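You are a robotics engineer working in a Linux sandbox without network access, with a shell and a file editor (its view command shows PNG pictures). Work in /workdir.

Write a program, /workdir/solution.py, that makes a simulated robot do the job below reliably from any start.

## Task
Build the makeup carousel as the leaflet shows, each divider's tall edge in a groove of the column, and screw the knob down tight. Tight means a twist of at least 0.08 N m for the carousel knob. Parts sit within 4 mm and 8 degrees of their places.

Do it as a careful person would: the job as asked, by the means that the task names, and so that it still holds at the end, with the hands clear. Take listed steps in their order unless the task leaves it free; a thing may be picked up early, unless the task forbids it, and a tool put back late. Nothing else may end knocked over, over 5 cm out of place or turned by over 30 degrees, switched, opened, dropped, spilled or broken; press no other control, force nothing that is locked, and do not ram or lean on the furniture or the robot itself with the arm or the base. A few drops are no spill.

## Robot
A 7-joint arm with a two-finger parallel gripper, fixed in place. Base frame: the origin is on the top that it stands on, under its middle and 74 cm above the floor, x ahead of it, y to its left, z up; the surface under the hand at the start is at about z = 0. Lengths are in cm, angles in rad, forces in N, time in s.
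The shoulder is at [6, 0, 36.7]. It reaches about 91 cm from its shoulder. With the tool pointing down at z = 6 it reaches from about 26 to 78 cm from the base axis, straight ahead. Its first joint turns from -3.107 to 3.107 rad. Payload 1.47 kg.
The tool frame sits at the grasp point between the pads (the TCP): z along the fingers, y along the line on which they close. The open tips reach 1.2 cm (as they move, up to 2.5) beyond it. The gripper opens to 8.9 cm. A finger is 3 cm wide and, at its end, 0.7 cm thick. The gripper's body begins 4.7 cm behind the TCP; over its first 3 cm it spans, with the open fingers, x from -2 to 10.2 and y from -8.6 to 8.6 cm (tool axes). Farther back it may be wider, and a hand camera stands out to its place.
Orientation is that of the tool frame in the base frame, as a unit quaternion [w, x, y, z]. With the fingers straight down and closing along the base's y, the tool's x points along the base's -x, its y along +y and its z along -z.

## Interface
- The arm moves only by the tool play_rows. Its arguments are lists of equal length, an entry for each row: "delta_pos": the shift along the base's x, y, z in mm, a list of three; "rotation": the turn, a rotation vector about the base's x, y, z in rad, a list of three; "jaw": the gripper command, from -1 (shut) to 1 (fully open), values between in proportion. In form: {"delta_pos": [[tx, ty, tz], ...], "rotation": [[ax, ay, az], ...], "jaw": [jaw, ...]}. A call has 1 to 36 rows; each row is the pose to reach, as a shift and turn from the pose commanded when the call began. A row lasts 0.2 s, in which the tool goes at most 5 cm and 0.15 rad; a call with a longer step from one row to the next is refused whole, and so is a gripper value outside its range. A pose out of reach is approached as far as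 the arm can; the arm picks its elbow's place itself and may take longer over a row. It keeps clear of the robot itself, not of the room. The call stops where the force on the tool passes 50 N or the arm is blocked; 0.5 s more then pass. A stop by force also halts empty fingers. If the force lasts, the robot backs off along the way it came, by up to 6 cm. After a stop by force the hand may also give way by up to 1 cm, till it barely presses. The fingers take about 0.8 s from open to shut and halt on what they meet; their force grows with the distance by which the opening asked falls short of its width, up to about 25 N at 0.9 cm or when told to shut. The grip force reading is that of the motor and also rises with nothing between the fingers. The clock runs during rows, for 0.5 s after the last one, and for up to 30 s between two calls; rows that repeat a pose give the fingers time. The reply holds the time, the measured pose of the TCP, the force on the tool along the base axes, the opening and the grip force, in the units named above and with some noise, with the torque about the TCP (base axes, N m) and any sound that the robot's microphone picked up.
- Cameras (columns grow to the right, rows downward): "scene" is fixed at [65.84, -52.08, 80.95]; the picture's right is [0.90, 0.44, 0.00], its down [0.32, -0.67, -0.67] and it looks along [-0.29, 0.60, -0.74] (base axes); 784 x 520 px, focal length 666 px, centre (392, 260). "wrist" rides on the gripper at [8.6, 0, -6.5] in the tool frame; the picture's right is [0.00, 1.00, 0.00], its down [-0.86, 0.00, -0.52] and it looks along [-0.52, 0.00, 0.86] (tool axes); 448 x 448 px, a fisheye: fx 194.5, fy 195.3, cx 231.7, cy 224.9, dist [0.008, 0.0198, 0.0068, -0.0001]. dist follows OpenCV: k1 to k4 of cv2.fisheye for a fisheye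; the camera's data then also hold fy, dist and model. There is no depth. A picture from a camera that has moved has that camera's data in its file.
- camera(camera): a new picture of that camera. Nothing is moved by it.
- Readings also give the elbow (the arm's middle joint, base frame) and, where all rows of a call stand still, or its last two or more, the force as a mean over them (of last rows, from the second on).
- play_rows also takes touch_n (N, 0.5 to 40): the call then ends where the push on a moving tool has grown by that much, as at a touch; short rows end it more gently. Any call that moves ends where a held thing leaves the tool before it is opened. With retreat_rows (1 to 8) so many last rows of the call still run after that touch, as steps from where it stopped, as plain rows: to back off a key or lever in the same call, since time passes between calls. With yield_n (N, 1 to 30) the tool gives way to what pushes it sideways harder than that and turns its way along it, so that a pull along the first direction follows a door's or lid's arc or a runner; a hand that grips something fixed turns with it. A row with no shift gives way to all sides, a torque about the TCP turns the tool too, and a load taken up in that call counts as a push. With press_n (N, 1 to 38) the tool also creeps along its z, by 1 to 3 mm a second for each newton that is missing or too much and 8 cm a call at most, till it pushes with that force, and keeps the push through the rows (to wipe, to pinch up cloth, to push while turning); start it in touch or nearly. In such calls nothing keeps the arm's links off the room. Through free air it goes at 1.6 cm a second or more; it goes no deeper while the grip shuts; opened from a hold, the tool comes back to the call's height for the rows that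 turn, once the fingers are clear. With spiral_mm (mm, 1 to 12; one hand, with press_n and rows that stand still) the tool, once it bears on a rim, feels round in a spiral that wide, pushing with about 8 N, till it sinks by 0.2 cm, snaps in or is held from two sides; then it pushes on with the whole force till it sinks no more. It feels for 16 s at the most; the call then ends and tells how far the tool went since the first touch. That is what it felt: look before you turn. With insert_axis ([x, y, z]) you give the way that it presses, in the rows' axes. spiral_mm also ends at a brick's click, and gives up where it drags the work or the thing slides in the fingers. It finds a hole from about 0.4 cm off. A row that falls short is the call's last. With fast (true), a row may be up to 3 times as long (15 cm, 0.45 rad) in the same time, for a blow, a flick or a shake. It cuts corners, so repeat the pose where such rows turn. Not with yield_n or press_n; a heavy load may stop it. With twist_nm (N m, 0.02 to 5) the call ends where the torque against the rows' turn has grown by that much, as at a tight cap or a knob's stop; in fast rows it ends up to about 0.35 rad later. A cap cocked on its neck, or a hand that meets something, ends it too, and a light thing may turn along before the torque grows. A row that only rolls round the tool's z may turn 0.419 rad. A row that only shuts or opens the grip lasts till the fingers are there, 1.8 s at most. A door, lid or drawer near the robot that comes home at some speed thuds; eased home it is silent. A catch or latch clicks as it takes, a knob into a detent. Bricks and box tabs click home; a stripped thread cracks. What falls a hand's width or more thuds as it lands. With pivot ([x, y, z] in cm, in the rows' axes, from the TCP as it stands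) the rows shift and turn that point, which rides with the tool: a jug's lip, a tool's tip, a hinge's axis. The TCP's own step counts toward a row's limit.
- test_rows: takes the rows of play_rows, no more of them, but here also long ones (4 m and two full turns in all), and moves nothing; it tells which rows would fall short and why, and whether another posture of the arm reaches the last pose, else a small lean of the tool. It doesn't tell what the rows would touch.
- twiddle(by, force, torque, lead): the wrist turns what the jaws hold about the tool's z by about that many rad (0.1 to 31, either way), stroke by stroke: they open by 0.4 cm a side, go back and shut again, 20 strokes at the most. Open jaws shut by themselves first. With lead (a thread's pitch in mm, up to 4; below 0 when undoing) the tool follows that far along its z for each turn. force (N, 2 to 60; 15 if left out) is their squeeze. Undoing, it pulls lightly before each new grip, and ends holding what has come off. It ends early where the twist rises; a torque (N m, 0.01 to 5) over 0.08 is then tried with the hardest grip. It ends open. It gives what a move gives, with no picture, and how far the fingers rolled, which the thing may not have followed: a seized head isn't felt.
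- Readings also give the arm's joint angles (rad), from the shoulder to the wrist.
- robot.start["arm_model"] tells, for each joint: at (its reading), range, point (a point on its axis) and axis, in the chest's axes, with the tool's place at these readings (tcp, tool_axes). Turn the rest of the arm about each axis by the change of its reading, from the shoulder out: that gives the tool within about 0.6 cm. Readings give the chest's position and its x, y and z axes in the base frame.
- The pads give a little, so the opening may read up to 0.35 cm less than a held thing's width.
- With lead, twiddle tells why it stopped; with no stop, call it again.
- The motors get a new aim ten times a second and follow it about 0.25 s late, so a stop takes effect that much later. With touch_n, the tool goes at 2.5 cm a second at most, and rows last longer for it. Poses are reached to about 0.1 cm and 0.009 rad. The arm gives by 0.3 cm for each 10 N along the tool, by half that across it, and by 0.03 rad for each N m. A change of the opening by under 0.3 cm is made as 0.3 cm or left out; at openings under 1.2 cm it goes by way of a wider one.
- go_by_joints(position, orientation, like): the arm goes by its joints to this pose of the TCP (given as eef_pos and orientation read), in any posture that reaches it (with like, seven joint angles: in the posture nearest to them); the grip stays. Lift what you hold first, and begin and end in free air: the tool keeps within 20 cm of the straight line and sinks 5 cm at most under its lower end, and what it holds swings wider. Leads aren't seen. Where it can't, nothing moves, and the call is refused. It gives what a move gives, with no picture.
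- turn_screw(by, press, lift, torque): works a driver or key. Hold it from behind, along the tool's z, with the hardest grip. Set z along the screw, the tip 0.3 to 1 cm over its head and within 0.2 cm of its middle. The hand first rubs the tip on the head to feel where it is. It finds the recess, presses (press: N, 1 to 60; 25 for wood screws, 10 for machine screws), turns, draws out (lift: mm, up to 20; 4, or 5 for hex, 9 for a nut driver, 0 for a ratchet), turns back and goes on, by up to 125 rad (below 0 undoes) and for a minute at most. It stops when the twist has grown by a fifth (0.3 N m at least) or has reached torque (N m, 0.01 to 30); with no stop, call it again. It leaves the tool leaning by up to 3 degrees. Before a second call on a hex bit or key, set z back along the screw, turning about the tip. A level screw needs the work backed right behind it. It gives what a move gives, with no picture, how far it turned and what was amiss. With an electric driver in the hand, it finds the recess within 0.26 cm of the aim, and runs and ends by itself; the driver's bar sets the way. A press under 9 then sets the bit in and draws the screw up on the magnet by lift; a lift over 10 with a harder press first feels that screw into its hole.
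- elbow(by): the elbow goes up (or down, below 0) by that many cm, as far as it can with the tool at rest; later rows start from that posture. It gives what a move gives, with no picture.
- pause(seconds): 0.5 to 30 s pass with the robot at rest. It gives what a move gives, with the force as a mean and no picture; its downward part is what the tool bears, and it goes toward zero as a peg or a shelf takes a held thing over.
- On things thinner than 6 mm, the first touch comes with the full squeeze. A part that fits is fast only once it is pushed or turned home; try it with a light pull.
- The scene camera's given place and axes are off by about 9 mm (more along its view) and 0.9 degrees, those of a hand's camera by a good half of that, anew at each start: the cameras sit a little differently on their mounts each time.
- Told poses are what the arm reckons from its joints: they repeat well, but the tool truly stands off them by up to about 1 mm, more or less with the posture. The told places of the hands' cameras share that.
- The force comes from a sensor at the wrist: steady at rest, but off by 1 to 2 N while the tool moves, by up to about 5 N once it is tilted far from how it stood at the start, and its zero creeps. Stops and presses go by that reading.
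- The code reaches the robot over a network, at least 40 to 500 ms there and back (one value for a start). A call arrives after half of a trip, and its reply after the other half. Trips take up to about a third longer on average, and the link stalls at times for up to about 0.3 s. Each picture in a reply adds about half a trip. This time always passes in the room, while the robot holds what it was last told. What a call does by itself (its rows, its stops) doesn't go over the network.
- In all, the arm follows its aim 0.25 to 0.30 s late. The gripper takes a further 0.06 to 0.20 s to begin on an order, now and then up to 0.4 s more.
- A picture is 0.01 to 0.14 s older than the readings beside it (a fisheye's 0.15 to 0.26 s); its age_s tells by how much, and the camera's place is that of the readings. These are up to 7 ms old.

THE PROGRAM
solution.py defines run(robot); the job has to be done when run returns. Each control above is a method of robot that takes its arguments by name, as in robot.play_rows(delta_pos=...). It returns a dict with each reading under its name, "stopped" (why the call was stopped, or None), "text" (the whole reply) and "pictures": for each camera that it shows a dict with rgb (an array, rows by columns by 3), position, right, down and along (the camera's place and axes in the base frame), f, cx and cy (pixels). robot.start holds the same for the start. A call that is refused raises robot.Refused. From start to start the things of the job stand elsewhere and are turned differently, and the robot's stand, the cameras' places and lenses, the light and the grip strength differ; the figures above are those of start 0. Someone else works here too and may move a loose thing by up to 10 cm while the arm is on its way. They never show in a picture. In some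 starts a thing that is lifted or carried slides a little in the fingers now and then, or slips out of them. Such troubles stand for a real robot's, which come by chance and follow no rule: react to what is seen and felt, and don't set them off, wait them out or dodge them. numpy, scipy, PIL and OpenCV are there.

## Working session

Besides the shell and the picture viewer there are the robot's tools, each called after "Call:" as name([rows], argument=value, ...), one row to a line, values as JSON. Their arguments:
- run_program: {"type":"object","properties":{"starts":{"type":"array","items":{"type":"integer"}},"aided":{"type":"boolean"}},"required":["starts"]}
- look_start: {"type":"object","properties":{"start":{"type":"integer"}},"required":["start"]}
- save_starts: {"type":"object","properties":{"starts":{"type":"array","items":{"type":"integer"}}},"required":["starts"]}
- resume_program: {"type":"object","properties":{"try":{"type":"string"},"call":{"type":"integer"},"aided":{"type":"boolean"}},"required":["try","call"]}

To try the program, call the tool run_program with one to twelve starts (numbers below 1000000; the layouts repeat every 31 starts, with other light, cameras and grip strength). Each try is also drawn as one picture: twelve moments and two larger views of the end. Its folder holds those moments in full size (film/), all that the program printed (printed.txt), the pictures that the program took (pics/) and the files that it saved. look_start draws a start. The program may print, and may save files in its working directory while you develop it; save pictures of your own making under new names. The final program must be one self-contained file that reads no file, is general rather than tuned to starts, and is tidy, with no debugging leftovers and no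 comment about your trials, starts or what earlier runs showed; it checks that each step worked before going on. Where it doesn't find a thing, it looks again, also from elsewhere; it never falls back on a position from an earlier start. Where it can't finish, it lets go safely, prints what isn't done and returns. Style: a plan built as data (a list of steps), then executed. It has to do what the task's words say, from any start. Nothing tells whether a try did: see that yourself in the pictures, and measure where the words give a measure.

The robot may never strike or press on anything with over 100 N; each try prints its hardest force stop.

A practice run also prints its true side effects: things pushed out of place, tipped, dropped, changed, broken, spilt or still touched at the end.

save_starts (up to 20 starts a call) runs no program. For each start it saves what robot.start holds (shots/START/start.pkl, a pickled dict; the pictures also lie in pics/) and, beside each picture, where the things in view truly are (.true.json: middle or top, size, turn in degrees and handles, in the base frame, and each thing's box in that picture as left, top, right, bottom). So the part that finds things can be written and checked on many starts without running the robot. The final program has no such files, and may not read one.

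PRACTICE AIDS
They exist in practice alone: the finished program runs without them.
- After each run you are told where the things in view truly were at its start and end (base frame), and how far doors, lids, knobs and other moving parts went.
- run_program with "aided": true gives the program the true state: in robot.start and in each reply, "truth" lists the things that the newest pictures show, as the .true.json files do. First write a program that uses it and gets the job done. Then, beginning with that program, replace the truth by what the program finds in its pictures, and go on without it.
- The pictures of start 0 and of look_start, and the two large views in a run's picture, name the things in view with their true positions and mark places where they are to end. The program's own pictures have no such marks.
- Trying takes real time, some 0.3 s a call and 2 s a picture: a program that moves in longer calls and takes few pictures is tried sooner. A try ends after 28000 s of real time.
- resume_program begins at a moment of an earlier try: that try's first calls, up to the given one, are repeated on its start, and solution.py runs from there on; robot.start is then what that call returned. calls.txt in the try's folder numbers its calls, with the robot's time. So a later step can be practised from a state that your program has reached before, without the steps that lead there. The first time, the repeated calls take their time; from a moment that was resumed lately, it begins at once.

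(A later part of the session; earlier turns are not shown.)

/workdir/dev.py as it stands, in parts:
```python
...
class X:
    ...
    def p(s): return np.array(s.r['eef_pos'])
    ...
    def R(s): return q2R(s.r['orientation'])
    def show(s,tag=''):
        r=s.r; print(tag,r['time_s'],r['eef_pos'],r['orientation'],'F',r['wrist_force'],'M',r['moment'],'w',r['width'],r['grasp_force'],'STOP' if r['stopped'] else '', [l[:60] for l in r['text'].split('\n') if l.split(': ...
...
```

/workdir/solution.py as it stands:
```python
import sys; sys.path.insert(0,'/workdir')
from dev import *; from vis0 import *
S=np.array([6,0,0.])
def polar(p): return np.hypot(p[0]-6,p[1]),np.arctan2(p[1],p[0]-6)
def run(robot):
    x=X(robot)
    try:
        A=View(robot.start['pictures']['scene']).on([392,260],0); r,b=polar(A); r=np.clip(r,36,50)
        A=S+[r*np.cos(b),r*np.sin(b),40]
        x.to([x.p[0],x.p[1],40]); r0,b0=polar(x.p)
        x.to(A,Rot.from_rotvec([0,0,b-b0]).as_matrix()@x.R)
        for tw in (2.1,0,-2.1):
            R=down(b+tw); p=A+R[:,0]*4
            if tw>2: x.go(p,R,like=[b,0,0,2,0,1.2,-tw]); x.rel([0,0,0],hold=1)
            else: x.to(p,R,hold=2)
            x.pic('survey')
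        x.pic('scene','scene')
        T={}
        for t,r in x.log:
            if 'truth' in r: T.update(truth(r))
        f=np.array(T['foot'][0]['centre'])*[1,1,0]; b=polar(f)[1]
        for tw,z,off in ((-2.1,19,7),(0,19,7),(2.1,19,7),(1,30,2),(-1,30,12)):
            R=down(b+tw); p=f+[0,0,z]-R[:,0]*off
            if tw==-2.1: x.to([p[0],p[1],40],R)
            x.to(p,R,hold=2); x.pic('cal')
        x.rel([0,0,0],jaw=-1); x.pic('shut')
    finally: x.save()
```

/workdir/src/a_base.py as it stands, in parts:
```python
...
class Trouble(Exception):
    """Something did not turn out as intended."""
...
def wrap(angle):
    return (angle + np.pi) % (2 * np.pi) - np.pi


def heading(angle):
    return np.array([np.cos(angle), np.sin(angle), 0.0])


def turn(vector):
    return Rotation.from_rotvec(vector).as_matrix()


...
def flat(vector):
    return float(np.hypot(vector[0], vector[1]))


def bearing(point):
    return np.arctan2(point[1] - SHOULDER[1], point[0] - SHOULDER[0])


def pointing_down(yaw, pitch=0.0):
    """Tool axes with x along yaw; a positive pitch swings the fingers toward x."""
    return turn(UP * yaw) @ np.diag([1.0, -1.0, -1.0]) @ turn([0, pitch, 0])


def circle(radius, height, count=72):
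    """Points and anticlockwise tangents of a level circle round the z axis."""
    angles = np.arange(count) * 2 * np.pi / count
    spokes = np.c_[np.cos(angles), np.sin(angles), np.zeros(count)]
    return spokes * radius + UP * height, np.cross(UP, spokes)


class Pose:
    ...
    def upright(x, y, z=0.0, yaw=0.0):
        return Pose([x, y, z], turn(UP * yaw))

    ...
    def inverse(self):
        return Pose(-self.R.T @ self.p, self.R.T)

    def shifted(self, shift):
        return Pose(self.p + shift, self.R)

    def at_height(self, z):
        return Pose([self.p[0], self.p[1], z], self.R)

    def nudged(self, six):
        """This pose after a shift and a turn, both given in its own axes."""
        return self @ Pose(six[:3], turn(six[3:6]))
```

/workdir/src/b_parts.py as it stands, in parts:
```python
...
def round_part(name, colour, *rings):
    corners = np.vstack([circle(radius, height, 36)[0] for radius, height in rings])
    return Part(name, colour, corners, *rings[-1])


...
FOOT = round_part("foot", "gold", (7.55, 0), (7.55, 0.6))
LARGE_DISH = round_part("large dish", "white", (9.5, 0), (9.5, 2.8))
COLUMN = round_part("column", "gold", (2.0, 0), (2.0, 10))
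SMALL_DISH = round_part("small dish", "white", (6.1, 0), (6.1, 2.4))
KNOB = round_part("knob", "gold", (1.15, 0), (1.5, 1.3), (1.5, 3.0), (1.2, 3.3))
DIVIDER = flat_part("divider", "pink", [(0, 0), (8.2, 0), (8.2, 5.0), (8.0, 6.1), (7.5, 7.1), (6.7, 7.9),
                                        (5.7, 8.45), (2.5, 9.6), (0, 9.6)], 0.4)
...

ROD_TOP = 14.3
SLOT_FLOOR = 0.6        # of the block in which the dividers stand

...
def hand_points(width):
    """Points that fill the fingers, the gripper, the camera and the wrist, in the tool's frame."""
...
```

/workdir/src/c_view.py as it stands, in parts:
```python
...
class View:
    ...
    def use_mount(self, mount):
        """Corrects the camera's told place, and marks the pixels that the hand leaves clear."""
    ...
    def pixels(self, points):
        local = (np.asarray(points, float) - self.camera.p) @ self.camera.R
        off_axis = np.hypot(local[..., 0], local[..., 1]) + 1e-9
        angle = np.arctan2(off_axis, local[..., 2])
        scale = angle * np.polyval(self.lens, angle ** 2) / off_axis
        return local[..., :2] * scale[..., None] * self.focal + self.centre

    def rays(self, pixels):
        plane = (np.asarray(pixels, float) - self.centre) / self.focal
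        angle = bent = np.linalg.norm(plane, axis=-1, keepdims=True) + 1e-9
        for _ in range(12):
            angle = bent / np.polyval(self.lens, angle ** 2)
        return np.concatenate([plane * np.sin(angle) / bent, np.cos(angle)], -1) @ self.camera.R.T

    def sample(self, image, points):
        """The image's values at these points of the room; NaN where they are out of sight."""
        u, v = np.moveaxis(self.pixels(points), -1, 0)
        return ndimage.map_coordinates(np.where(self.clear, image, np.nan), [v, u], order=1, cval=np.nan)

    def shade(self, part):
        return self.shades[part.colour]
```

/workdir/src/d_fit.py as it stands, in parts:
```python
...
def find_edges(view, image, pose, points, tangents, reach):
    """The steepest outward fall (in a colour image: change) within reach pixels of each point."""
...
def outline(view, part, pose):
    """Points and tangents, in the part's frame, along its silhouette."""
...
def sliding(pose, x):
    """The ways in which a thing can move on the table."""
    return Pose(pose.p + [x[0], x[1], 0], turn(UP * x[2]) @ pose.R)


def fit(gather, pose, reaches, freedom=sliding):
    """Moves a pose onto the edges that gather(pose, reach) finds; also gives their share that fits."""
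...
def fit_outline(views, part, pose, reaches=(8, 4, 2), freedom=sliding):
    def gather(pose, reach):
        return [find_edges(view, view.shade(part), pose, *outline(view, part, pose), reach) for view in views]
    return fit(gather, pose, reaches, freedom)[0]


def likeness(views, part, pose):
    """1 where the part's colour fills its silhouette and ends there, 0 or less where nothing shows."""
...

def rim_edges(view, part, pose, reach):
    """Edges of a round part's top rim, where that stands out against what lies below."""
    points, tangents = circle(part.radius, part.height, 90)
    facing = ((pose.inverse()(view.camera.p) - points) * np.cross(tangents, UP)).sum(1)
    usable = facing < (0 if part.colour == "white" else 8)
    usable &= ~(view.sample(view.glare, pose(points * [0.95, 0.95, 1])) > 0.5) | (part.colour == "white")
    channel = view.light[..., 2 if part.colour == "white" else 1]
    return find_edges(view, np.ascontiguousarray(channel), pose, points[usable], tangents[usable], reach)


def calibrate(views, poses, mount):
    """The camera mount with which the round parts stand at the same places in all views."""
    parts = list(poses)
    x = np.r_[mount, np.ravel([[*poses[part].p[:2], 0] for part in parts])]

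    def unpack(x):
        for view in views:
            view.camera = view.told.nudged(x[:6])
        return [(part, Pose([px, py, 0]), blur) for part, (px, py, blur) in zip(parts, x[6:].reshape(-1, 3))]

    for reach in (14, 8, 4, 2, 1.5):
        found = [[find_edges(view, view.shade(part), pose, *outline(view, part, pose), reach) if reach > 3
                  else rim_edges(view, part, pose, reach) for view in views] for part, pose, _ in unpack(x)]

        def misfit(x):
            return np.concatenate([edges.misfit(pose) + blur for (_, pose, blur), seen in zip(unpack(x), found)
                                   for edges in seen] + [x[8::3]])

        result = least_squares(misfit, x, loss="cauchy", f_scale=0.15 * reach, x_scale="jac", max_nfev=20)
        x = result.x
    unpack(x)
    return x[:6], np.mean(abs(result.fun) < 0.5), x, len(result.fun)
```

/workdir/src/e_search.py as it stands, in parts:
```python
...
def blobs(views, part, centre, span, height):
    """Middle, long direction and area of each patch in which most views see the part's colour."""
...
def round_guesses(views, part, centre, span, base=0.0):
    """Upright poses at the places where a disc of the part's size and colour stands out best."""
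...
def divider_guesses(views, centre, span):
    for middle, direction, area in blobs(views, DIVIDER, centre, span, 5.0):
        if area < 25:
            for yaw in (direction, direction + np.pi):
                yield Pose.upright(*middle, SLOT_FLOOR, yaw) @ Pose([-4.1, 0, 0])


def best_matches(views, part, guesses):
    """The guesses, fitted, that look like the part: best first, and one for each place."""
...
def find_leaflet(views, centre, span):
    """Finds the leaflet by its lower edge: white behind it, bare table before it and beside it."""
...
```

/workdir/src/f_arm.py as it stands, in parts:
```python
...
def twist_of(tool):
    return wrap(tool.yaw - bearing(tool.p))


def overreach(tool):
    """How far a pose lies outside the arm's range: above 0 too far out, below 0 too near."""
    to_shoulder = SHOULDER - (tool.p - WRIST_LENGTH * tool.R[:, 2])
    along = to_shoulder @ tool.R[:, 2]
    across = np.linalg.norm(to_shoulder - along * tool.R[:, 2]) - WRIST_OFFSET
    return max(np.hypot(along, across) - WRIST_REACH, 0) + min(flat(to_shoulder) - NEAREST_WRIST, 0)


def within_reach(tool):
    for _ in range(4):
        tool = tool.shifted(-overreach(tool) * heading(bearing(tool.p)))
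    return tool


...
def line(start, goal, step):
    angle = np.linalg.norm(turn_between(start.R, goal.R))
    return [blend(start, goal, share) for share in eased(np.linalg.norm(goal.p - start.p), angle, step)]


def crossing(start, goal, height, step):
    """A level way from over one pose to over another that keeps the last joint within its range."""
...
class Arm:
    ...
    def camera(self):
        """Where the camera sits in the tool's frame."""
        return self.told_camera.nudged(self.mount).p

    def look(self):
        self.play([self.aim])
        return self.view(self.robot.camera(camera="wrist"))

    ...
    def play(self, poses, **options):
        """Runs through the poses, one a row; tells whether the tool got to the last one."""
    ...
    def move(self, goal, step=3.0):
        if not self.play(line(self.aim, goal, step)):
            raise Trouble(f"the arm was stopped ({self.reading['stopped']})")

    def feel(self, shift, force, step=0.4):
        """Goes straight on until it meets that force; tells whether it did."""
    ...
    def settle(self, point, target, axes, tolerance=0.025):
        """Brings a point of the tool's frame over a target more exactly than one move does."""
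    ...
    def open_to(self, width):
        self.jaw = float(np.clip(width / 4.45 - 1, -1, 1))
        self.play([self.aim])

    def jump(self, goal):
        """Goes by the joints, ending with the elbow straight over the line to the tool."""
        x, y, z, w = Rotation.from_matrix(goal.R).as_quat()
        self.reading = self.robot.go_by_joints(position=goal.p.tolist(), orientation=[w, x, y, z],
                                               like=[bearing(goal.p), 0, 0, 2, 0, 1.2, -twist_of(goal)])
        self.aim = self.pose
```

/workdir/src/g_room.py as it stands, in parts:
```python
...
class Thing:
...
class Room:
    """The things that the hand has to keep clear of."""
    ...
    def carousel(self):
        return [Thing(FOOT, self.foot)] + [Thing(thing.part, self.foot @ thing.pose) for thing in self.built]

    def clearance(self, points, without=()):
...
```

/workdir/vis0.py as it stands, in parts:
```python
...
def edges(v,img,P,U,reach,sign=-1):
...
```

View /workdir/tmp/m.png

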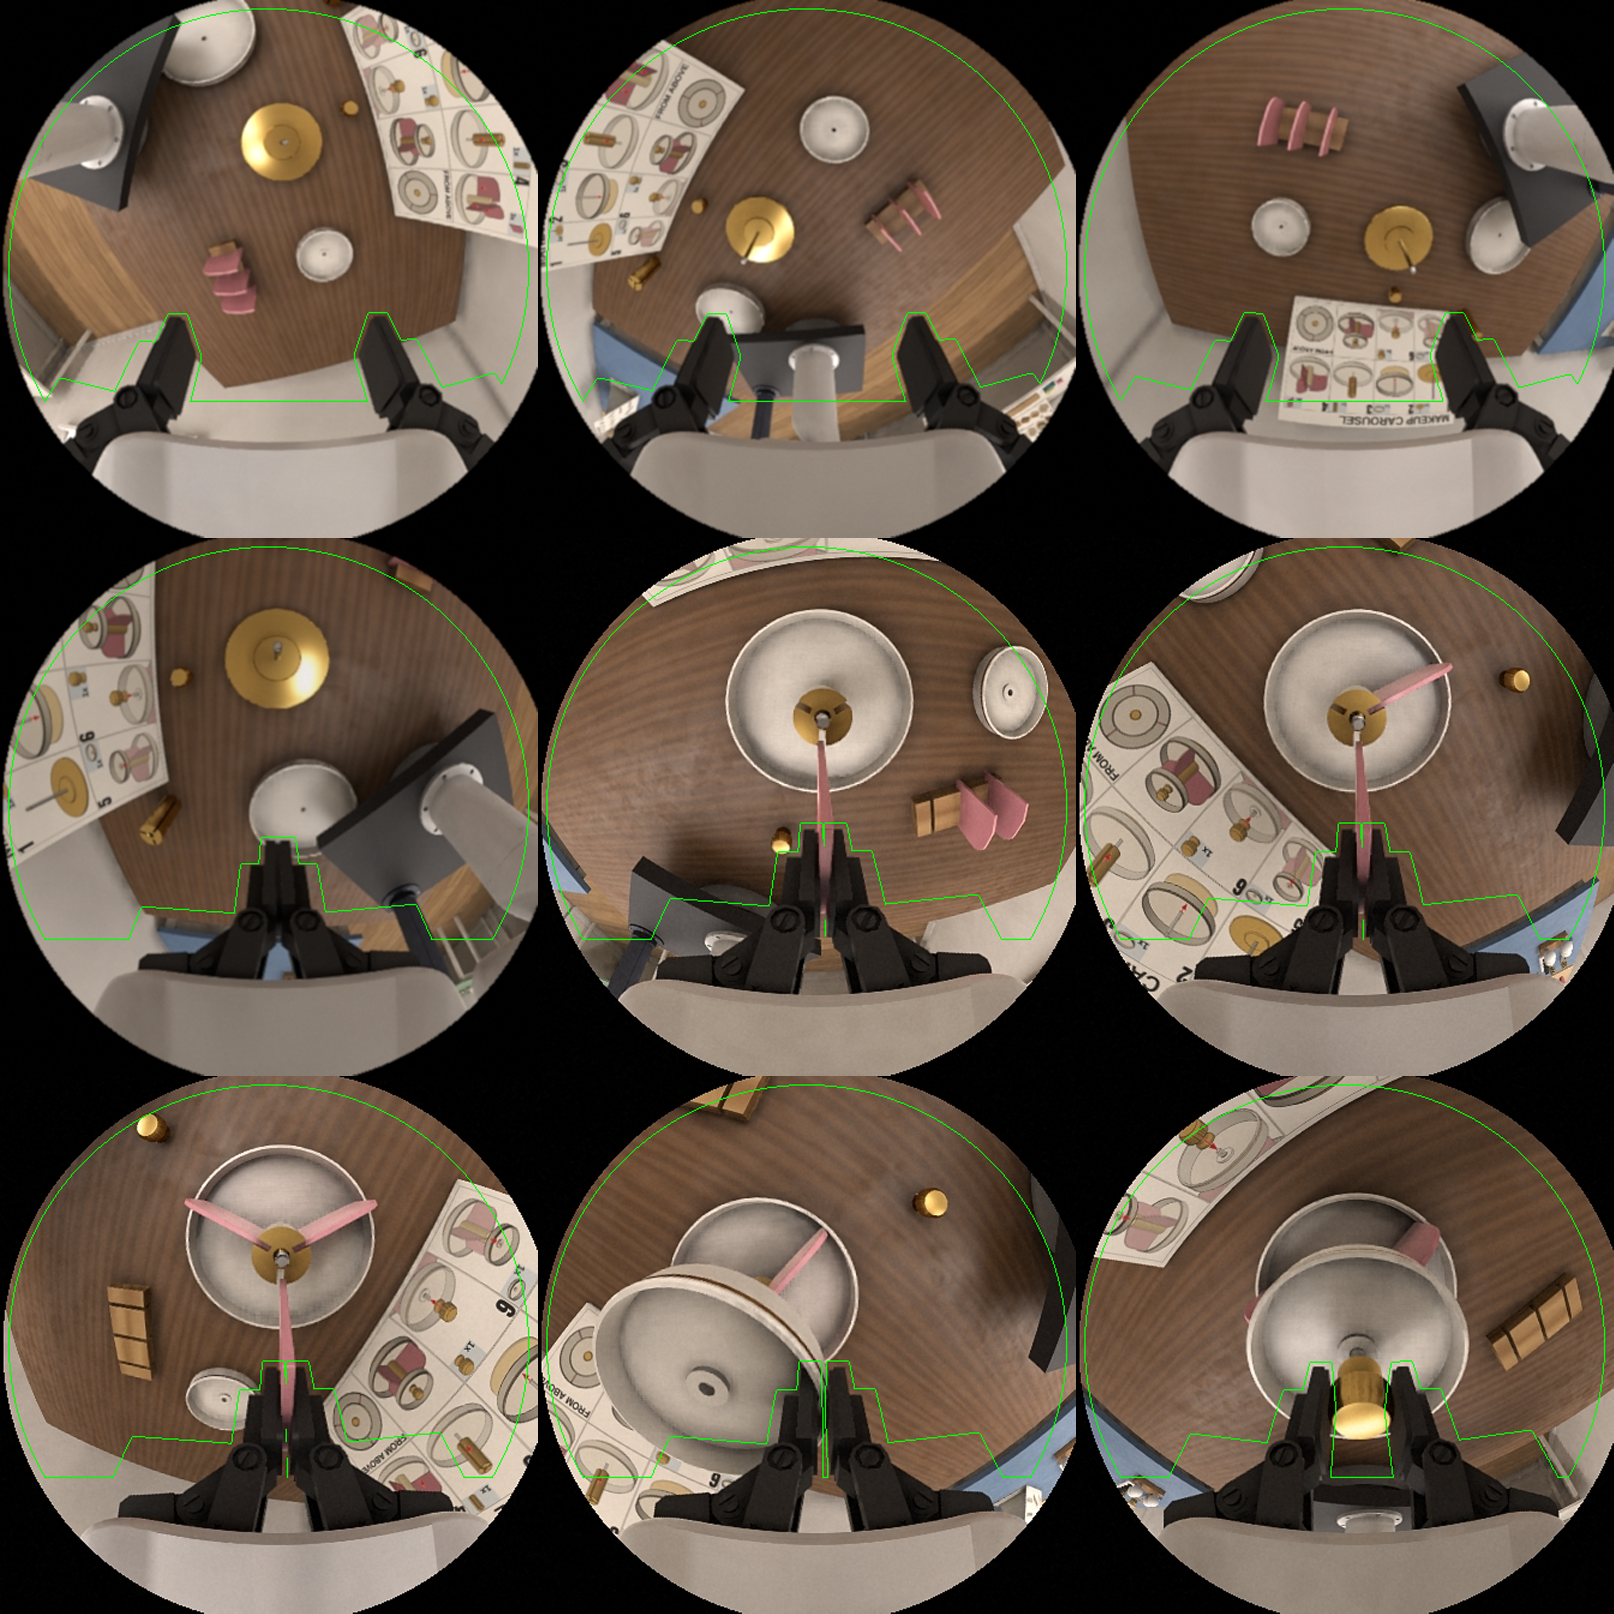

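```bash
cd /workdir && python - <<'E'
s=open('src/d_fit.py').read()
s=s[:s.index('def rim_edges')]+'''def rim_edges(view, part, pose, reach):
    """Edges of a round part's top rim, where that stands out against what lies below."""
    points, tangents = circle(part.radius, part.height, 90 if part.radius > 3 else 30)
    if part.colour == "white":
        usable = ((pose.inverse()(view.camera.p) - points) * np.cross(tangents, UP)).sum(1) < 0
    else:
        usable = ~(view.sample(view.glare, pose(points * [0.95, 0.95, 1])) > 0.5) | (part is not FOOT)
    channel = view.light[..., 1 if part.colour == "gold" else 2].copy()
    return find_edges(view, channel, pose, points[usable], tangents[usable], reach)


def fit_rim(view, part, pose, reaches=(3, 1.5)):
    return fit(lambda pose, reach: [rim_edges(view, part, pose, reach)], pose, reaches)


def column_marks():
    """Points and tangents along the column's top rim and the sides of its grooves; one is along x."""
    rim, along_rim = circle(COLUMN.radius, COLUMN.height, 60)
    sides = np.array([(r, y, COLUMN.height) for r in np.linspace(1.05, 1.85, 8) for y in (-0.23, 0.23)])
    points = np.vstack([rim[2:19], sides])
    tangents = np.vstack([along_rim[2:19], np.tile([1.0, 0, 0], (len(sides), 1))])
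    turns = [turn(UP * angle).T for angle in GROOVES]
    return np.vstack([points @ each for each in turns]), np.vstack([tangents @ each for each in turns])


def fit_column(view, pose):
    """The column's exact place and the direction of its grooves, seen from above."""
    if pose.p[2] < 1:
        spoke = np.array([(r, 0, COLUMN.height) for r in np.linspace(1.1, 1.8, 6)])
        tries = [sliding(pose, [0, 0, angle]) for angle in np.arange(-1.05, 1.05, 0.05)]
        spokes = np.vstack([spoke @ turn(UP * angle).T for angle in GROOVES])
        pose = min(tries, key=lambda guess: np.nansum(view.sample(view.rgb[..., 1], guess(spokes))))
    return fit(lambda pose, reach: [find_edges(view, view.light, pose, *column_marks(), reach)], pose, (2.5, 1.5, 1.5))


def calibrate(views, marks, mount, reaches, trust):
    """The camera mount with which round marks stand at the same places in all views.

    marks: (part, pose, the views that show it); trust: how firmly the given mount is kept.
    Gives the mount, the marks' poses and the share of the edges that fit.
    """
    x = np.r_[mount, np.ravel([[*pose.p[:2], 0] for _, pose, _ in marks])]

    def unpack(x):
        for view in views:
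            view.camera = view.told.nudged(x[:6])
        return [Pose([px, py, 0]) for px, py, _ in x[6:].reshape(-1, 3)]

    def misfit(x):
        gaps = [edges.misfit(pose) + blur for pose, blur, seen in zip(unpack(x), x[8::3], found) for edges in seen]
        return np.concatenate(gaps + [x[8::3], (x[:6] - mount) * trust * [1, 1, 1, 50, 50, 50]])

    for reach in reaches:
        found = [[find_edges(view, view.shade(part), pose, *outline(view, part, pose), reach) if reach > 3
                  else rim_edges(view, part, pose, reach) for view in seen_in]
                 for (part, _, seen_in), pose in zip(marks, unpack(x))]
        result = least_squares(misfit, x, loss="cauchy", f_scale=0.15 * reach, x_scale="jac", max_nfev=20)
        x = result.x
    for view in views:
        view.use_mount(x[:6])
    return x[:6], unpack(x), np.mean(abs(result.fun) < 0.5)


def find_hole(view, expected):
    """The ray to the middle of the dark hole that lies near the expected point, or None."""
    column, row = np.round(view.pixels(expected)).astype(int)
    grey = view.light.mean(2)
    smooth = ndimage.gaussian_filter(grey, 1.2)
    floor = cv2.morphologyEx(smooth, cv2.MORPH_CLOSE, cv2.getStructuringElement(cv2.MORPH_ELLIPSE, (21, 21)))
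    rows, columns = np.indices(grey.shape)
    depth = (1 - smooth / (floor + 1e-4)) * (np.hypot(rows - row, columns - column) < 30)
    depth *= cv2.blur(view.shades["white"], (21, 21)) > 0.5
    if depth.max() < 0.35:
        return None
    labels, _ = ndimage.label(depth > depth.max() / 2)
    hole = ndimage.binary_dilation(labels == labels.flat[depth.argmax()], iterations=2)
    return view.rays(ndimage.center_of_mass(np.clip(depth - 0.3 * depth.max(), 0, None) * hole)[::-1])

'''
open('src/d_fit.py','w').write(s)
s=open('src/b_parts.py').read()
s=s.replace("ROD_TOP = 14.3\n","ROD_TIP = round_part(\"rod\", \"steel\", (0.3, 14.3))\nGROOVES = np.radians([0, 120, -120])\n")
open('src/b_parts.py','w').write(s)
s=open('src/g_room.py').read().replace("ROD_TOP","ROD_TIP.height")
open('src/g_room.py','w').write(s)
E
cat > src/h_job.py <<'E'

# ---------------------------------------------------------------- looking and handling

SURVEY_HEIGHT, SIGHT_HEIGHT = 40.0, 18.5
CLEAR_HEIGHT = ROD_TIP.height + 1.6     # whatever travels stays above this
PAD = 1.4                               # from the TCP to the middle of the pads


@dataclass
class Grip:
    """How a part is taken: where the pads' middle goes, the opening before and the width after."""
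    offset: float
    height: float
    opening: float
    width: float


GRIPS = {
    LARGE_DISH: Grip(9.35, 1.7, 2.4, 0.44),
    COLUMN: Grip(0.0, 8.1, 6.4, 3.96),
    DIVIDER: Grip(3.6, 7.7, 2.2, 0.40),
    SMALL_DISH: Grip(5.95, 1.7, 2.4, 0.56),
    KNOB: Grip(0.0, 2.3, 5.4, 2.96),
}


def grasp_pose(thing, yaw, side, pitch):
    grip, axes = GRIPS[thing.part], pointing_down(yaw, pitch)
    across = thing.pose.R[:, 0] if thing.part is DIVIDER else side * axes[:, 1]
    pads = thing.pose.p + grip.offset * across + UP * (grip.height + 1.5 * abs(np.sin(pitch)) * (grip.height < 2))
    return Pose(pads - PAD * axes[:, 2], axes)


class Worker:
    """Finds, takes and carries things."""

    def __init__(self, robot):
        self.arm = Arm(robot)
        self.room = Room()
        self.held = None    # with its pose in the tool's frame
        scene = robot.start["pictures"]["scene"]
        self.workplace = scene["position"] - np.array(scene["along"]) * scene["position"][2] / scene["along"][2]

    # -- moving

    def body(self):
        points = hand_points(self.arm.width)
        return points if self.held is None else np.vstack([points, self.held.pose(self.held.part.corners)])

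    def travel(self, goal):
        """Up, across at the lowest height that is clear, and down to the goal."""
        start, goal, body = self.arm.aim, within_reach(goal), self.body()
        step = 4.0 if self.held is None else 3.0
        lowest = max(pose.p[2] + max(CLEAR_HEIGHT - pose(body)[:, 2].min(), 0) for pose in (start, goal))
        for height in np.arange(lowest, max(lowest + 1, 46), 2.5):
            way = crossing(start, goal, height, step)
            if min(self.room.clearance(pose(body)) for pose in way) > 1.2:
                break
        if not self.arm.play(line(start, way[0], step) + way + line(way[-1], goal, step)):
            raise Trouble(f"the arm was stopped on its way ({self.arm.reading['stopped']})")

    def free_pose(self, pose):
        """The pose, brought within reach and raised until the hand is clear there."""
        body = self.body()
        while self.room.clearance(within_reach(pose)(body)) < 1.2 and pose.p[2] < SURVEY_HEIGHT:
            pose = pose.shifted(UP)
        return within_reach(pose)

    def sight_pose(self, point, axes, height):
        """The tool's pose with the camera straight over the point."""
        return self.free_pose(Pose(point - axes @ self.arm.camera, axes).at_height(height))

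    def look_from(self, pose):
        self.travel(pose)
        return self.arm.look()

    # -- finding

    def twists(self):
        return np.array([2.1, 0, -2.1]) * np.copysign(1, twist_of(self.arm.aim))

    def station(self, point, height):
        away = np.clip(flat(point - SHOULDER), 34, 50 if self.room.leaflet is None else 64)
        return (SHOULDER + away * heading(bearing(point))) * [1, 1, 0] + UP * height

    def survey(self, point, height=SURVEY_HEIGHT):
        """Three views from round a point."""
        centre = self.station(point, height)
        yaws = bearing(centre) + self.twists()
        return [self.look_from(self.free_pose(Pose(centre + 4 * heading(yaw), pointing_down(yaw)))) for yaw in yaws]

    def stations(self):
        """Places from which to look over the table, the likeliest first."""
        centre = self.station(self.workplace, 0)
        outward, sideways = heading(bearing(centre)), heading(bearing(centre) + np.pi / 2)
        return [centre + 18 * shift for shift in (0, sideways - outward / 2, -sideways - outward / 2, outward)]

    def spot(self, views, part, span=55, base=0.0):
        """Poses at which these views show the part loose on the table."""
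        centre = np.mean([view.tool.p for view in views], axis=0)
        guesses = divider_guesses(views, centre, span) if part is DIVIDER else round_guesses(views, part, centre, span, base)
        return [pose for pose in best_matches(views, part, guesses) if self.room.has_space_for(part, pose)]

    def take_stock(self, views, parts):
        """Brings the list of loose things up to date for those of the parts that the views show."""
        for part in parts:
            poses = self.spot_dividers(views) if part is DIVIDER else self.spot(views, part)[:1]
            if poses:
                self.room.loose = [thing for thing in self.room.loose if thing.part is not part]
                self.room.loose += [Thing(part, pose) for pose in poses]

    def spot_dividers(self, views):
        """From afar they merge into one pink patch, so each patch gets a survey of its own."""
        centre = np.mean([view.tool.p for view in views], axis=0)
        patches = sorted(blobs(views, DIVIDER, centre, 55, 5.0), key=lambda blob: -blob[2])
        points = [np.r_[middle, 0] for middle, _, _ in patches]
        points = [point for point in points if self.room.has_space_for(DIVIDER, Pose(point))]
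        if not points:
            return []
        near = np.mean([point for point in points if flat(point - points[0]) < 13], axis=0)
        return self.spot(self.survey(near, 26), DIVIDER, 25)

    def get_bearings(self):
        """Finds the leaflet and the foot, calibrates the camera over the foot and finds the other parts."""
        arm, room = self.arm, self.room
        arm.move(arm.aim.at_height(SURVEY_HEIGHT), 4)
        first = self.station(self.workplace, SURVEY_HEIGHT)
        self.travel(Pose(first, turn(UP * (bearing(first) - bearing(arm.aim.p))) @ arm.aim.R))
        yaw = bearing(first) + self.twists()[0]
        arm.jump(Pose(first + 4 * heading(yaw), pointing_down(yaw)))
        for station in self.stations():
            views = self.survey(station)
            room.leaflet = room.leaflet or find_leaflet(views, station, 60)
            feet = self.spot(views, FOOT)
            if feet and self.calibrate(views, feet[0]):
                break
        else:
            raise Trouble("the foot was not found")
        for station in [None, room.foot.p, *self.stations()[1:]]:
            missing = self.missing()
            if missing:
                self.take_stock(views if station is None else self.survey(station), missing)
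        note("stock", [(t.part.name, np.round(t.middle, 1).tolist()) for t in room.loose])  #dev

    def missing(self):
        known = [thing.part for thing in self.room.loose + self.room.built]
        return [part for part in GRIPS if known.count(part) < (3 if part is DIVIDER else 1)]

    def calibrate(self, views, foot):
        """Works out the camera's mount from the foot, its rod and the dishes; tells whether all agrees."""
        arm, room = self.arm, self.room
        room.foot = foot
        marks = [(FOOT, foot)] + [(part, pose) for part in (LARGE_DISH, SMALL_DISH) for pose in self.spot(views, part)[:1]]
        twists = self.twists()
        axes = [pointing_down(bearing(foot.p) + twist) for twist in twists]
        middling = [self.look_from(self.sight_pose(foot.p - 5 * axes[0][:, 0], axes[0], 30)),
                    self.look_from(self.sight_pose(foot.p + 3 * axes[0][:, 0], axes[0], 21))]
        seen = views + middling
        arm.mount, (room.foot, *_), share = calibrate(seen, [(*mark, seen) for mark in marks], arm.mount, (14, 8, 4, 2, 1.5), 0.3)
        note("rough", np.round(arm.mount, 3), share)  #dev
        close = [self.look_from(self.sight_pose(room.foot.p, each, SIGHT_HEIGHT)) for each in axes]
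        marks = [(FOOT, room.foot, middling + close), (ROD_TIP, room.foot, close)]
        arm.mount, (room.foot, tip), share = calibrate(seen + close, marks, arm.mount, (3, 2, 1.5), 1.0)
        note("fine", np.round(arm.mount, 3), share, np.round(room.foot.p, 2), np.round(tip.p, 2))  #dev
        views += middling
        return share > 0.7 and min(likeness([view], FOOT, room.foot) for view in close) > 0.6

    def examine(self, view, thing):
        """The thing's exact pose from a view from above, or None if it isn't there any more."""
        pose = fit_outline([view], thing.part, thing.pose)
        note("examine", thing.part.name, np.round(pose.p - thing.pose.p, 2), round(likeness([view], thing.part, pose), 2))  #dev
        if likeness([view], thing.part, pose) < 0.5:
            return None
        if thing.part is DIVIDER:
            return pose
        exact, share = fit_column(view, pose) if thing.part is COLUMN else fit_rim(view, thing.part, pose)
        note("   exact", np.round(exact.p, 2), np.round(exact.p - pose.p, 2), round(share, 2))  #dev
        return exact if share > 0.6 else None

    def search(self, part):
        """Looks for a part anew: first round where it was last seen, then all over the table."""
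        last = [thing.middle for thing in self.room.loose if thing.part is part]
        self.room.loose = [thing for thing in self.room.loose if thing.part is not part]
        for station in last[:1] + self.stations():
            self.take_stock(self.survey(station, 34), [part])
            if any(thing.part is part for thing in self.room.loose):
                return
        raise Trouble(f"the {part.name} was not found")

    # -- taking

    def choose_grasp(self, thing):
        """(yaw, side, pitch) of the grasp that is within reach and leaves the hand the most room."""
        hand = hand_points(GRIPS[thing.part].opening)
        yaws = [thing.pose.yaw + np.pi] if thing.part is DIVIDER else bearing(thing.pose.p) + np.linspace(-2.6, 2.6, 27)
        sides = (1, -1) if thing.part.colour == "white" else (1,)
        best = (0.2, None)
        for pitches in ((0,), (-0.15, 0.15), (-0.3, 0.3), (-0.45, 0.45)):
            for choice in itertools.product(yaws, sides, pitches):
                tool = grasp_pose(thing, *choice)
                if abs(twist_of(tool)) < MAX_TWIST and not overreach(tool) and not overreach(tool.shifted(4 * UP)):
                    room = min(self.room.clearance(tool.shifted(rise * UP)(hand), [thing]) for rise in (0, 4, 8))
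                    score = min(room, 3) - 0.1 * abs(twist_of(tool)) - 3 * abs(choice[2])
                    best = max(best, (score, choice), key=lambda pair: pair[0])
            if best[0] > 1:
                break
        note("grasp", thing.part.name, best)  #dev
        if best[1] is None:
            raise Trouble(f"there is no way to take the {thing.part.name}")
        return best[1]

    def take(self, part):
        """Finds the part, makes sure of its place from right above, grips it and lifts it."""
        arm, room, grip = self.arm, self.room, GRIPS[part]
        if not any(thing.part is part for thing in room.loose):
            self.search(part)
        thing = min((thing for thing in room.loose if thing.part is part), key=lambda thing: flat(thing.middle - SHOULDER))
        yaw, side, pitch = self.choose_grasp(thing)
        arm.open_to(grip.opening)
        pose = self.examine(self.look_from(self.sight_pose(thing.middle, pointing_down(yaw, pitch), SIGHT_HEIGHT)), thing)
        if pose is None:
            self.search(part)
            raise Trouble(f"the {part.name} was no longer where it had been")
        thing.pose = pose
        tool = grasp_pose(thing, pose.yaw + np.pi if part is DIVIDER else yaw, side, pitch)
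        above = tool.shifted(UP * (part.height + 3.2 - grip.height))
        view = self.look_from(above)
        again = fit_outline([view], part, pose)
        note("hover", np.round(again.p - pose.p, 2), round(likeness([view], part, pose), 2))  #dev
        if flat(again.p - pose.p) > 0.4 or likeness([view], part, pose) < 0.35:
            raise Trouble(f"the {part.name} has moved")
        if arm.feel(tool.p - arm.aim.p, 4):
            raise Trouble(f"the fingers met something on the way to the {part.name}")
        arm.open_to(0)
        note("gripped", arm.width, np.round(arm.pose.p - tool.p, 2))  #dev
        if abs(arm.width - grip.width) > 0.22:
            raise Trouble(f"the fingers did not close on the {part.name}")
        room.loose.remove(thing)
        self.held = Thing(part, arm.pose.inverse() @ Pose(pose.p + tool.R[:, 1] * ((arm.pose.p - tool.p) @ tool.R[:, 1]), pose.R))
        arm.move(arm.aim.shifted(2.2 * UP), 0.6)
        self.draw_out()

    def draw_out(self):
        """Moves a part that lay under something sideways until the way up is free."""
        start, body = self.arm.aim, self.body()
        for distance, angle in itertools.product(np.arange(0, 14, 1.5), np.arange(0, 2 * np.pi, np.pi / 8)):
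            goal = start.shifted(distance * heading(angle))
            rising = min(self.room.clearance(goal.shifted(rise * UP)(body)) for rise in range(2, 12, 2))
            if rising > min(1.2, 0.8 + distance) and not overreach(goal) and (
                    not distance or min(self.room.clearance(pose(body)) for pose in line(start, goal, 2)) > 0.3):
                note("draw out", distance, angle)  #dev
                return self.arm.move(goal, 1.5) if distance else None

    def check_grip(self):
        if abs(self.arm.width - GRIPS[self.held.part].width) > 0.25:
            raise Trouble(f"the {self.held.part.name} slipped out of the fingers")

    def release(self):
        """Opens the fingers and draws them up, clear of the part."""
        self.arm.open_to(GRIPS[self.held.part].opening)
        self.held = None
        self.arm.move(self.arm.aim.shifted(4 * UP), 1.5)

E
cat > src/i_build.py <<'E'

# ---------------------------------------------------------------- building

SEATS = {LARGE_DISH: 1.8, COLUMN: 2.2, DIVIDER: 2.2, SMALL_DISH: 12.2, KNOB: 13.8}    # heights of undersides
KNOB_TIGHT = 13.05
HOLE_TOP = {LARGE_DISH: 0.4, SMALL_DISH: 0.8}
GROOVE_ENTRY, GROOVE_BOTTOM = 1.25, 0.85    # distances of a divider's tall edge from the rod


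class Builder(Worker):
    """Puts the parts on the carousel."""

    def built(self, part):
        return [thing for thing in self.room.built if thing.part is part]

    def see_carousel(self, view):
        """Updates the carousel's place from a view from above; tells whether it is there."""
        room = self.room
        disc = [thing for thing in room.carousel() if thing.part.radius > 5][-1]
        pose, share = fit_rim(view, disc.part, fit_outline([view], disc.part, disc.pose))
        note("carousel", disc.part.name, np.round(pose.p - disc.pose.p, 2), round(share, 2), round(likeness([view], disc.part, pose), 2))  #dev
        if share < 0.6 or likeness([view], disc.part, pose) < 0.3:
            return False
        room.foot = Pose(pose.p * [1, 1, 0])
        tip, share = fit_rim(view, ROD_TIP, room.foot, (2, 1.5))  #dev
        note("   tip", np.round(tip.p - room.foot.p, 2), round(share, 2))  #dev
        if self.built(COLUMN) and not self.built(SMALL_DISH):
            column = self.built(COLUMN)[0]
            pose, share = fit_column(view, room.foot @ column.pose)
            note("   column", np.round(pose.p - room.foot.p, 2), round(np.degrees(wrap(pose.yaw - column.pose.yaw)), 1), round(share, 2))  #dev
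            if share < 0.6:
                return False
            room.foot = Pose(pose.p * [1, 1, 0])
            spin = Pose.upright(0, 0, 0, pose.yaw - column.pose.yaw)
            for thing in room.built:
                thing.pose = spin @ thing.pose
        return True

    def see_held(self, view):
        """Updates the held part's place in the hand."""
        self.check_grip()
        part, held = self.held.part, self.held.pose
        if part in HOLE_TOP:
            hole = held([0, 0, HOLE_TOP[part]])
            ray = find_hole(view, view.tool(hole))
            if ray is None:
                raise Trouble(f"the hole of the {part.name} is not to be seen")
            eye, ray = view.tool.inverse()(view.camera.p), ray @ view.tool.R
            self.held.pose = held.shifted(eye + ray * (hole[1] - eye[1]) / ray[1] - hole)
        note("held", part.name, np.round(self.held.pose.p, 2), np.round(self.held.pose.p - held.p, 2))  #dev

    def choose_seat(self, yaws, offset=0.0):
        """Of the given directions of the held part on the carousel, the one that suits the arm best."""
        def score(yaw):
            seat = Pose.upright(*self.room.foot.p[:2], SEATS[self.held.part], yaw) @ Pose([offset, 0, 0])
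            tools = [seat.at_height(z) @ self.held.pose.inverse() for z in (seat.p[2], 8, CLEAR_HEIGHT) if z >= seat.p[2]]
            room = min(self.room.clearance(tool(hand), [FOOT]) for tool in tools)
            twist = abs(twist_of(tools[0]))
            return min(room, 4) - 0.3 * twist - 10 * (twist > MAX_TWIST) - 10 * max(abs(overreach(tool)) for tool in tools)

        hand = hand_points(GRIPS[self.held.part].opening)
        return max(yaws, key=score)

    def bring_to_carousel(self, yaw):
        """Carries the held part, turned that way, to beside the rod, and looks at both."""
        tool = Pose.upright(0, 0, CLEAR_HEIGHT + 0.1, yaw) @ self.held.pose.inverse()
        view = self.look_from(self.sight_pose(self.room.foot.p, tool.R, tool.p[2]))
        self.see_held(view)
        if not self.see_carousel(view):
            raise Trouble("the carousel is no longer where it was")

    def held_height(self):
        return self.arm.pose(self.held.pose.p)[2]

    def thread_on(self, part):
        """Puts a round part over the rod and lowers it onto its seat."""
        arm, room = self.arm, self.room
        self.take(part)
        toward_base = bearing(room.foot.p) + np.pi
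        turns = np.add.outer(GROOVES, [0, -0.3, 0.3]).ravel() if part is COLUMN else np.arange(0, 2 * np.pi, 0.2)
        yaw = self.choose_seat(toward_base + turns)
        self.bring_to_carousel(yaw)
        axes = turn(UP * yaw) @ self.held.pose.R.T
        self.travel(Pose(room.foot.p + UP * CLEAR_HEIGHT - axes @ self.held.pose.p, axes))
        self.see_held(arm.look())
        for radius, angle in [(0, 0)] + [(0.17, a) for a in np.arange(6) * np.pi / 3] + [(0.33, a) for a in np.arange(10) * np.pi / 5]:
            arm.settle(self.held.pose.p, room.foot.p + radius * heading(angle) + UP * (ROD_TIP.height + 0.6), axes)
            arm.feel(-UP * min(1.8, self.held_height() - SEATS[part] + 0.5), 3.5, 0.12)
            self.check_grip()
            note("entry", radius, round(self.held_height(), 2))  #dev
            if self.held_height() < ROD_TIP.height - 0.35:
                break
        else:
            raise Trouble(f"the {part.name} does not go onto the rod")
        if self.held_height() > SEATS[part] + 0.3:
            arm.feel(-UP * (self.held_height() - SEATS[part] + 0.6), 4)
        note("seat", round(self.held_height(), 2))  #dev
        if abs(self.held_height() - SEATS[part]) > 0.4:
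            raise Trouble(f"the {part.name} did not go down to its seat")
        room.built.append(Thing(part, Pose.upright(0, 0, SEATS[part], yaw)))
        self.release()

    def slot_in(self, part):
        """Slides a divider down a free groove of the column, tall edge first."""
        arm, room = self.arm, self.room
        self.take(part)
        column = self.built(COLUMN)[0]
        free = [angle for angle in GROOVES
                if all(abs(wrap(column.pose.yaw + angle - thing.pose.yaw)) > 1 for thing in self.built(DIVIDER))]
        groove = self.choose_seat(column.pose.yaw + np.array(free), GROOVE_BOTTOM) - column.pose.yaw
        self.bring_to_carousel(column.pose.yaw + groove)
        top = SEATS[COLUMN] + COLUMN.height
        for beside in (None, 0, 0.08, -0.08, 0.16, -0.16):
            yaw = column.pose.yaw + groove
            axes = turn(UP * yaw) @ self.held.pose.R.T
            entry = Pose.upright(*room.foot.p[:2], top + 0.7, yaw)([GROOVE_ENTRY, beside or 0, 0])
            if beside is None:
                arm.move(Pose(entry - axes @ self.held.pose.p, axes), 1.5)
                view = arm.look()
                self.see_held(view)
                if not self.see_carousel(view):
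                    raise Trouble("the carousel is no longer where it was")
                continue
            arm.settle(self.held.pose.p, entry, axes)
            arm.feel(-UP * 1.6, 4, 0.12)
            self.check_grip()
            note("entry", beside, round(self.held_height(), 2))  #dev
            if self.held_height() < top - 0.5:
                break
        else:
            raise Trouble("the divider does not go into the groove")
        arm.feel(-UP * (self.held_height() - 5.2), 4)
        note("down", round(self.held_height(), 2))  #dev
        arm.feel(-heading(yaw) * 0.8, 2, 0.04)
        note("pushed", round(flat(arm.pose(self.held.pose.p) - room.foot.p), 2))  #dev
        arm.feel(-UP * (self.held_height() - SEATS[part] + 0.6), 4, 0.2)
        note("seat", round(self.held_height(), 2))  #dev
        if abs(self.held_height() - SEATS[part]) > 0.4:
            raise Trouble("the divider did not go down to its seat")
        room.built.append(Thing(part, Pose.upright(0, 0, SEATS[part], yaw) @ Pose([GROOVE_BOTTOM, 0, 0])))
        self.release()

    def screw_down(self, part):
        arm, room = self.arm, self.room
        axes = pointing_down(bearing(room.foot.p))
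        view = self.look_from(self.sight_pose(room.foot.p, axes, 22))
        self.see_carousel(view)
        tool = Pose(room.foot.p + UP * (SEATS[KNOB] + 3.7), axes)
        self.travel(tool.shifted(4 * UP))
        arm.feel(-4 * UP, 4)
        for _ in range(5):
            arm.reading = arm.robot.twiddle(by=20, force=15, torque=0.15, lead=1.25)
            arm.aim = arm.pose
            note("twiddle", arm.reading["eef_pos"], arm.reading["stopped"])  #dev
            if arm.reading["stopped"]:
                break
        arm.jaw = 0.2
        arm.move(arm.aim.shifted(8 * UP))


PLAN = [
    ("put the large dish over the rod", Builder.thread_on, LARGE_DISH),
    ("put the column over the rod", Builder.thread_on, COLUMN),
    ("put the first divider in a groove", Builder.slot_in, DIVIDER),
    ("put the second divider in a groove", Builder.slot_in, DIVIDER),
    ("put the third divider in a groove", Builder.slot_in, DIVIDER),
    ("put the small dish over the rod", Builder.thread_on, SMALL_DISH),
    ("set the knob on the rod", Builder.thread_on, KNOB),
    ("screw the knob down tight", Builder.screw_down, KNOB),
]


def run(robot):
    builder = Builder(robot)
    builder.get_bearings()
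    for title, action, part in PLAN:
        for attempt in range(3):
            try:
                note("STEP", title)  #dev
                action(builder, part)
                break
            except Trouble as trouble:
                print(f"{title}: {trouble}")
                note("TROUBLE", trouble)  #dev
                if builder.held:
                    builder.arm.look()
                    return
                builder.arm.open_to(GRIPS[part].opening)
                builder.arm.move(builder.arm.aim.shifted(3 * UP))
        else:
            return
E
python - <<'E'
s=open('/workdir/src/g_room.py').read()
s=s.rstrip('\n')+'''

    def has_space_for(self, part, pose):
        """Rules out drawings on the leaflet, and pieces of the robot or of other things."""
        others = [thing for thing in self.loose if thing.part is part] + [FOOT] * (part is FOOT)
        return self.clearance(pose([part.middle]), others) > (0.3 if part.colour == "pink" else 1.0)

'''
open('/workdir/src/g_room.py','w').write(s)
E
cat > devlog.py <<'E'
"""dev-time wrapper: logs every call and the program's notes"""
import pickle, cv2, numpy as np, traceback
LOG=[]; TXT=[]; STATE={'t':0,'n':0,'pic':0}
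def note(*a):
    TXT.append(f"[{STATE['n']} t{STATE['t']:.0f} p{STATE['pic']}] "+' '.join(str(x) for x in a).replace('np.float64',''))
def pack(r):
    r=dict(r)
    if r.get('pictures'): r['pictures']={c:{**k,'rgb':cv2.imencode('.png',k['rgb'])[1]} for c,k in r['pictures'].items()}
    return r
class Proxy:
    def __init__(s,robot): s._r=robot; s.start=robot.start; s.Refused=robot.Refused; s.last=robot.start; LOG.append(('start',{},pack(robot.start)))
    def __getattr__(s,name):
        def f(**k):
            try: r=getattr(s._r,name)(**k)
            except Exception as e: note('REFUSED',name,e); raise
            STATE['n']+=1
            q=pack(r)
            if name=='camera':
                q['last']={a:b for a,b in s.last.items() if a not in('pictures','truth')}; STATE['pic']+=1
            elif 'time_s' in r:
                s.last=r; STATE['t']=r['time_s']
                odd=[l for l in r['text'].split('\n') if l.split(':')[0] not in ('time_s','eef_pos','orientation','wrist_force','moment','width','grasp_force','joint angles','elbow','chest position','chest axes',"joints allow a turn about the tool's z of",'mean force') and 'changed by as much as' not in l]
                if odd: note('   <<',name,' | '.join(odd)[:260])
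            LOG.append((name,k,q)); return r
        return f
def wrap_run(run):
    def logged(robot):
        try: run(Proxy(robot))
        except Exception: note('CRASH',traceback.format_exc()); print('CRASH')
        finally:
            pickle.dump(LOG,open('log.pkl','wb')); open('notes.txt','w').write('\n'.join(TXT)+'\n')
    return logged
E
cat > build.py <<'E'
import glob,sys,re
src='\n'.join(open(f).read().rstrip('\n')+'\n' for f in sorted(glob.glob('/workdir/src/*.py')))
if 'final' in sys.argv:
    src='\n'.join(l for l in src.split('\n') if not l.endswith('#dev'))
else:
    src+='\n\nimport sys; sys.path.insert(0,"/workdir")\nfrom devlog import note, wrap_run\nimport devlog\n'
    if len(sys.argv)>1: src+=open(sys.argv[1]).read()
    src+='\nrun=wrap_run(run)\n'
open('/workdir/solution.py','w').write(src); compile(src,'solution.py','exec'); print(src.count('\n'),'lines')
E
python build.py
```

```text
1124 lines
```

Call:
run_program(starts=[1], aided=true)

```text
start 1: the program ran to its end; ended at 163 s after 76 calls; force stops 0; side effects: none; picture: runs/017_start1/film.png
truly, at the start (base frame, cm): carousel foot middle [48.1, -9.7, 7.1], turned -140.0 degrees; large carousel dish middle [28.8, 4.8, 1.4], turned 134.0 degrees; grooved column middle [42.5, 20.8, 5.0], turned 29.0 degrees; carousel divider middle [34.0, -26.5, 5.4], turned -98.0 degrees; carousel divider middle [39.0, -27.2, 5.4], turned -98.0 degrees; carousel divider middle [43.9, -27.9, 5.4], turned -98.0 degrees; small carousel dish middle [63.3, -32.2, 1.2], turned -73.0 degrees; carousel knob middle [27.0, -17.4, 1.7], turned -5.0 degrees; slotted block middle [39.0, -27.2, 1.1], turned -8.0 degrees
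truly, at the end (base frame, cm): carousel foot middle [48.1, -9.7, 7.1], turned -140.0 degrees; large carousel dish middle [48.2, -9.8, 3.2], turned 162.0 degrees; grooved column middle [42.3, 20.9, 5.0], turned 31.0 degrees; carousel divider middle [34.0, -26.5, 5.4], turned -98.0 degrees; carousel divider middle [39.0, -27.2, 5.4], turned -98.0 degrees; carousel divider middle [43.9, -27.9, 5.4], turned -98.0 degrees; small carousel dish middle [63.3, -32.2, 1.2], turned -73.0 degrees; carousel knob middle [27.0, -17.4, 1.7], turned -5.0 degrees; leaflet middle [70.7, 5.8, 13.3], turned -43.0 degrees
put the column over the rod: the arm was stopped on its way (stopped in row 7: the held thing left the tool; the commanded pose is now the measured one)
```

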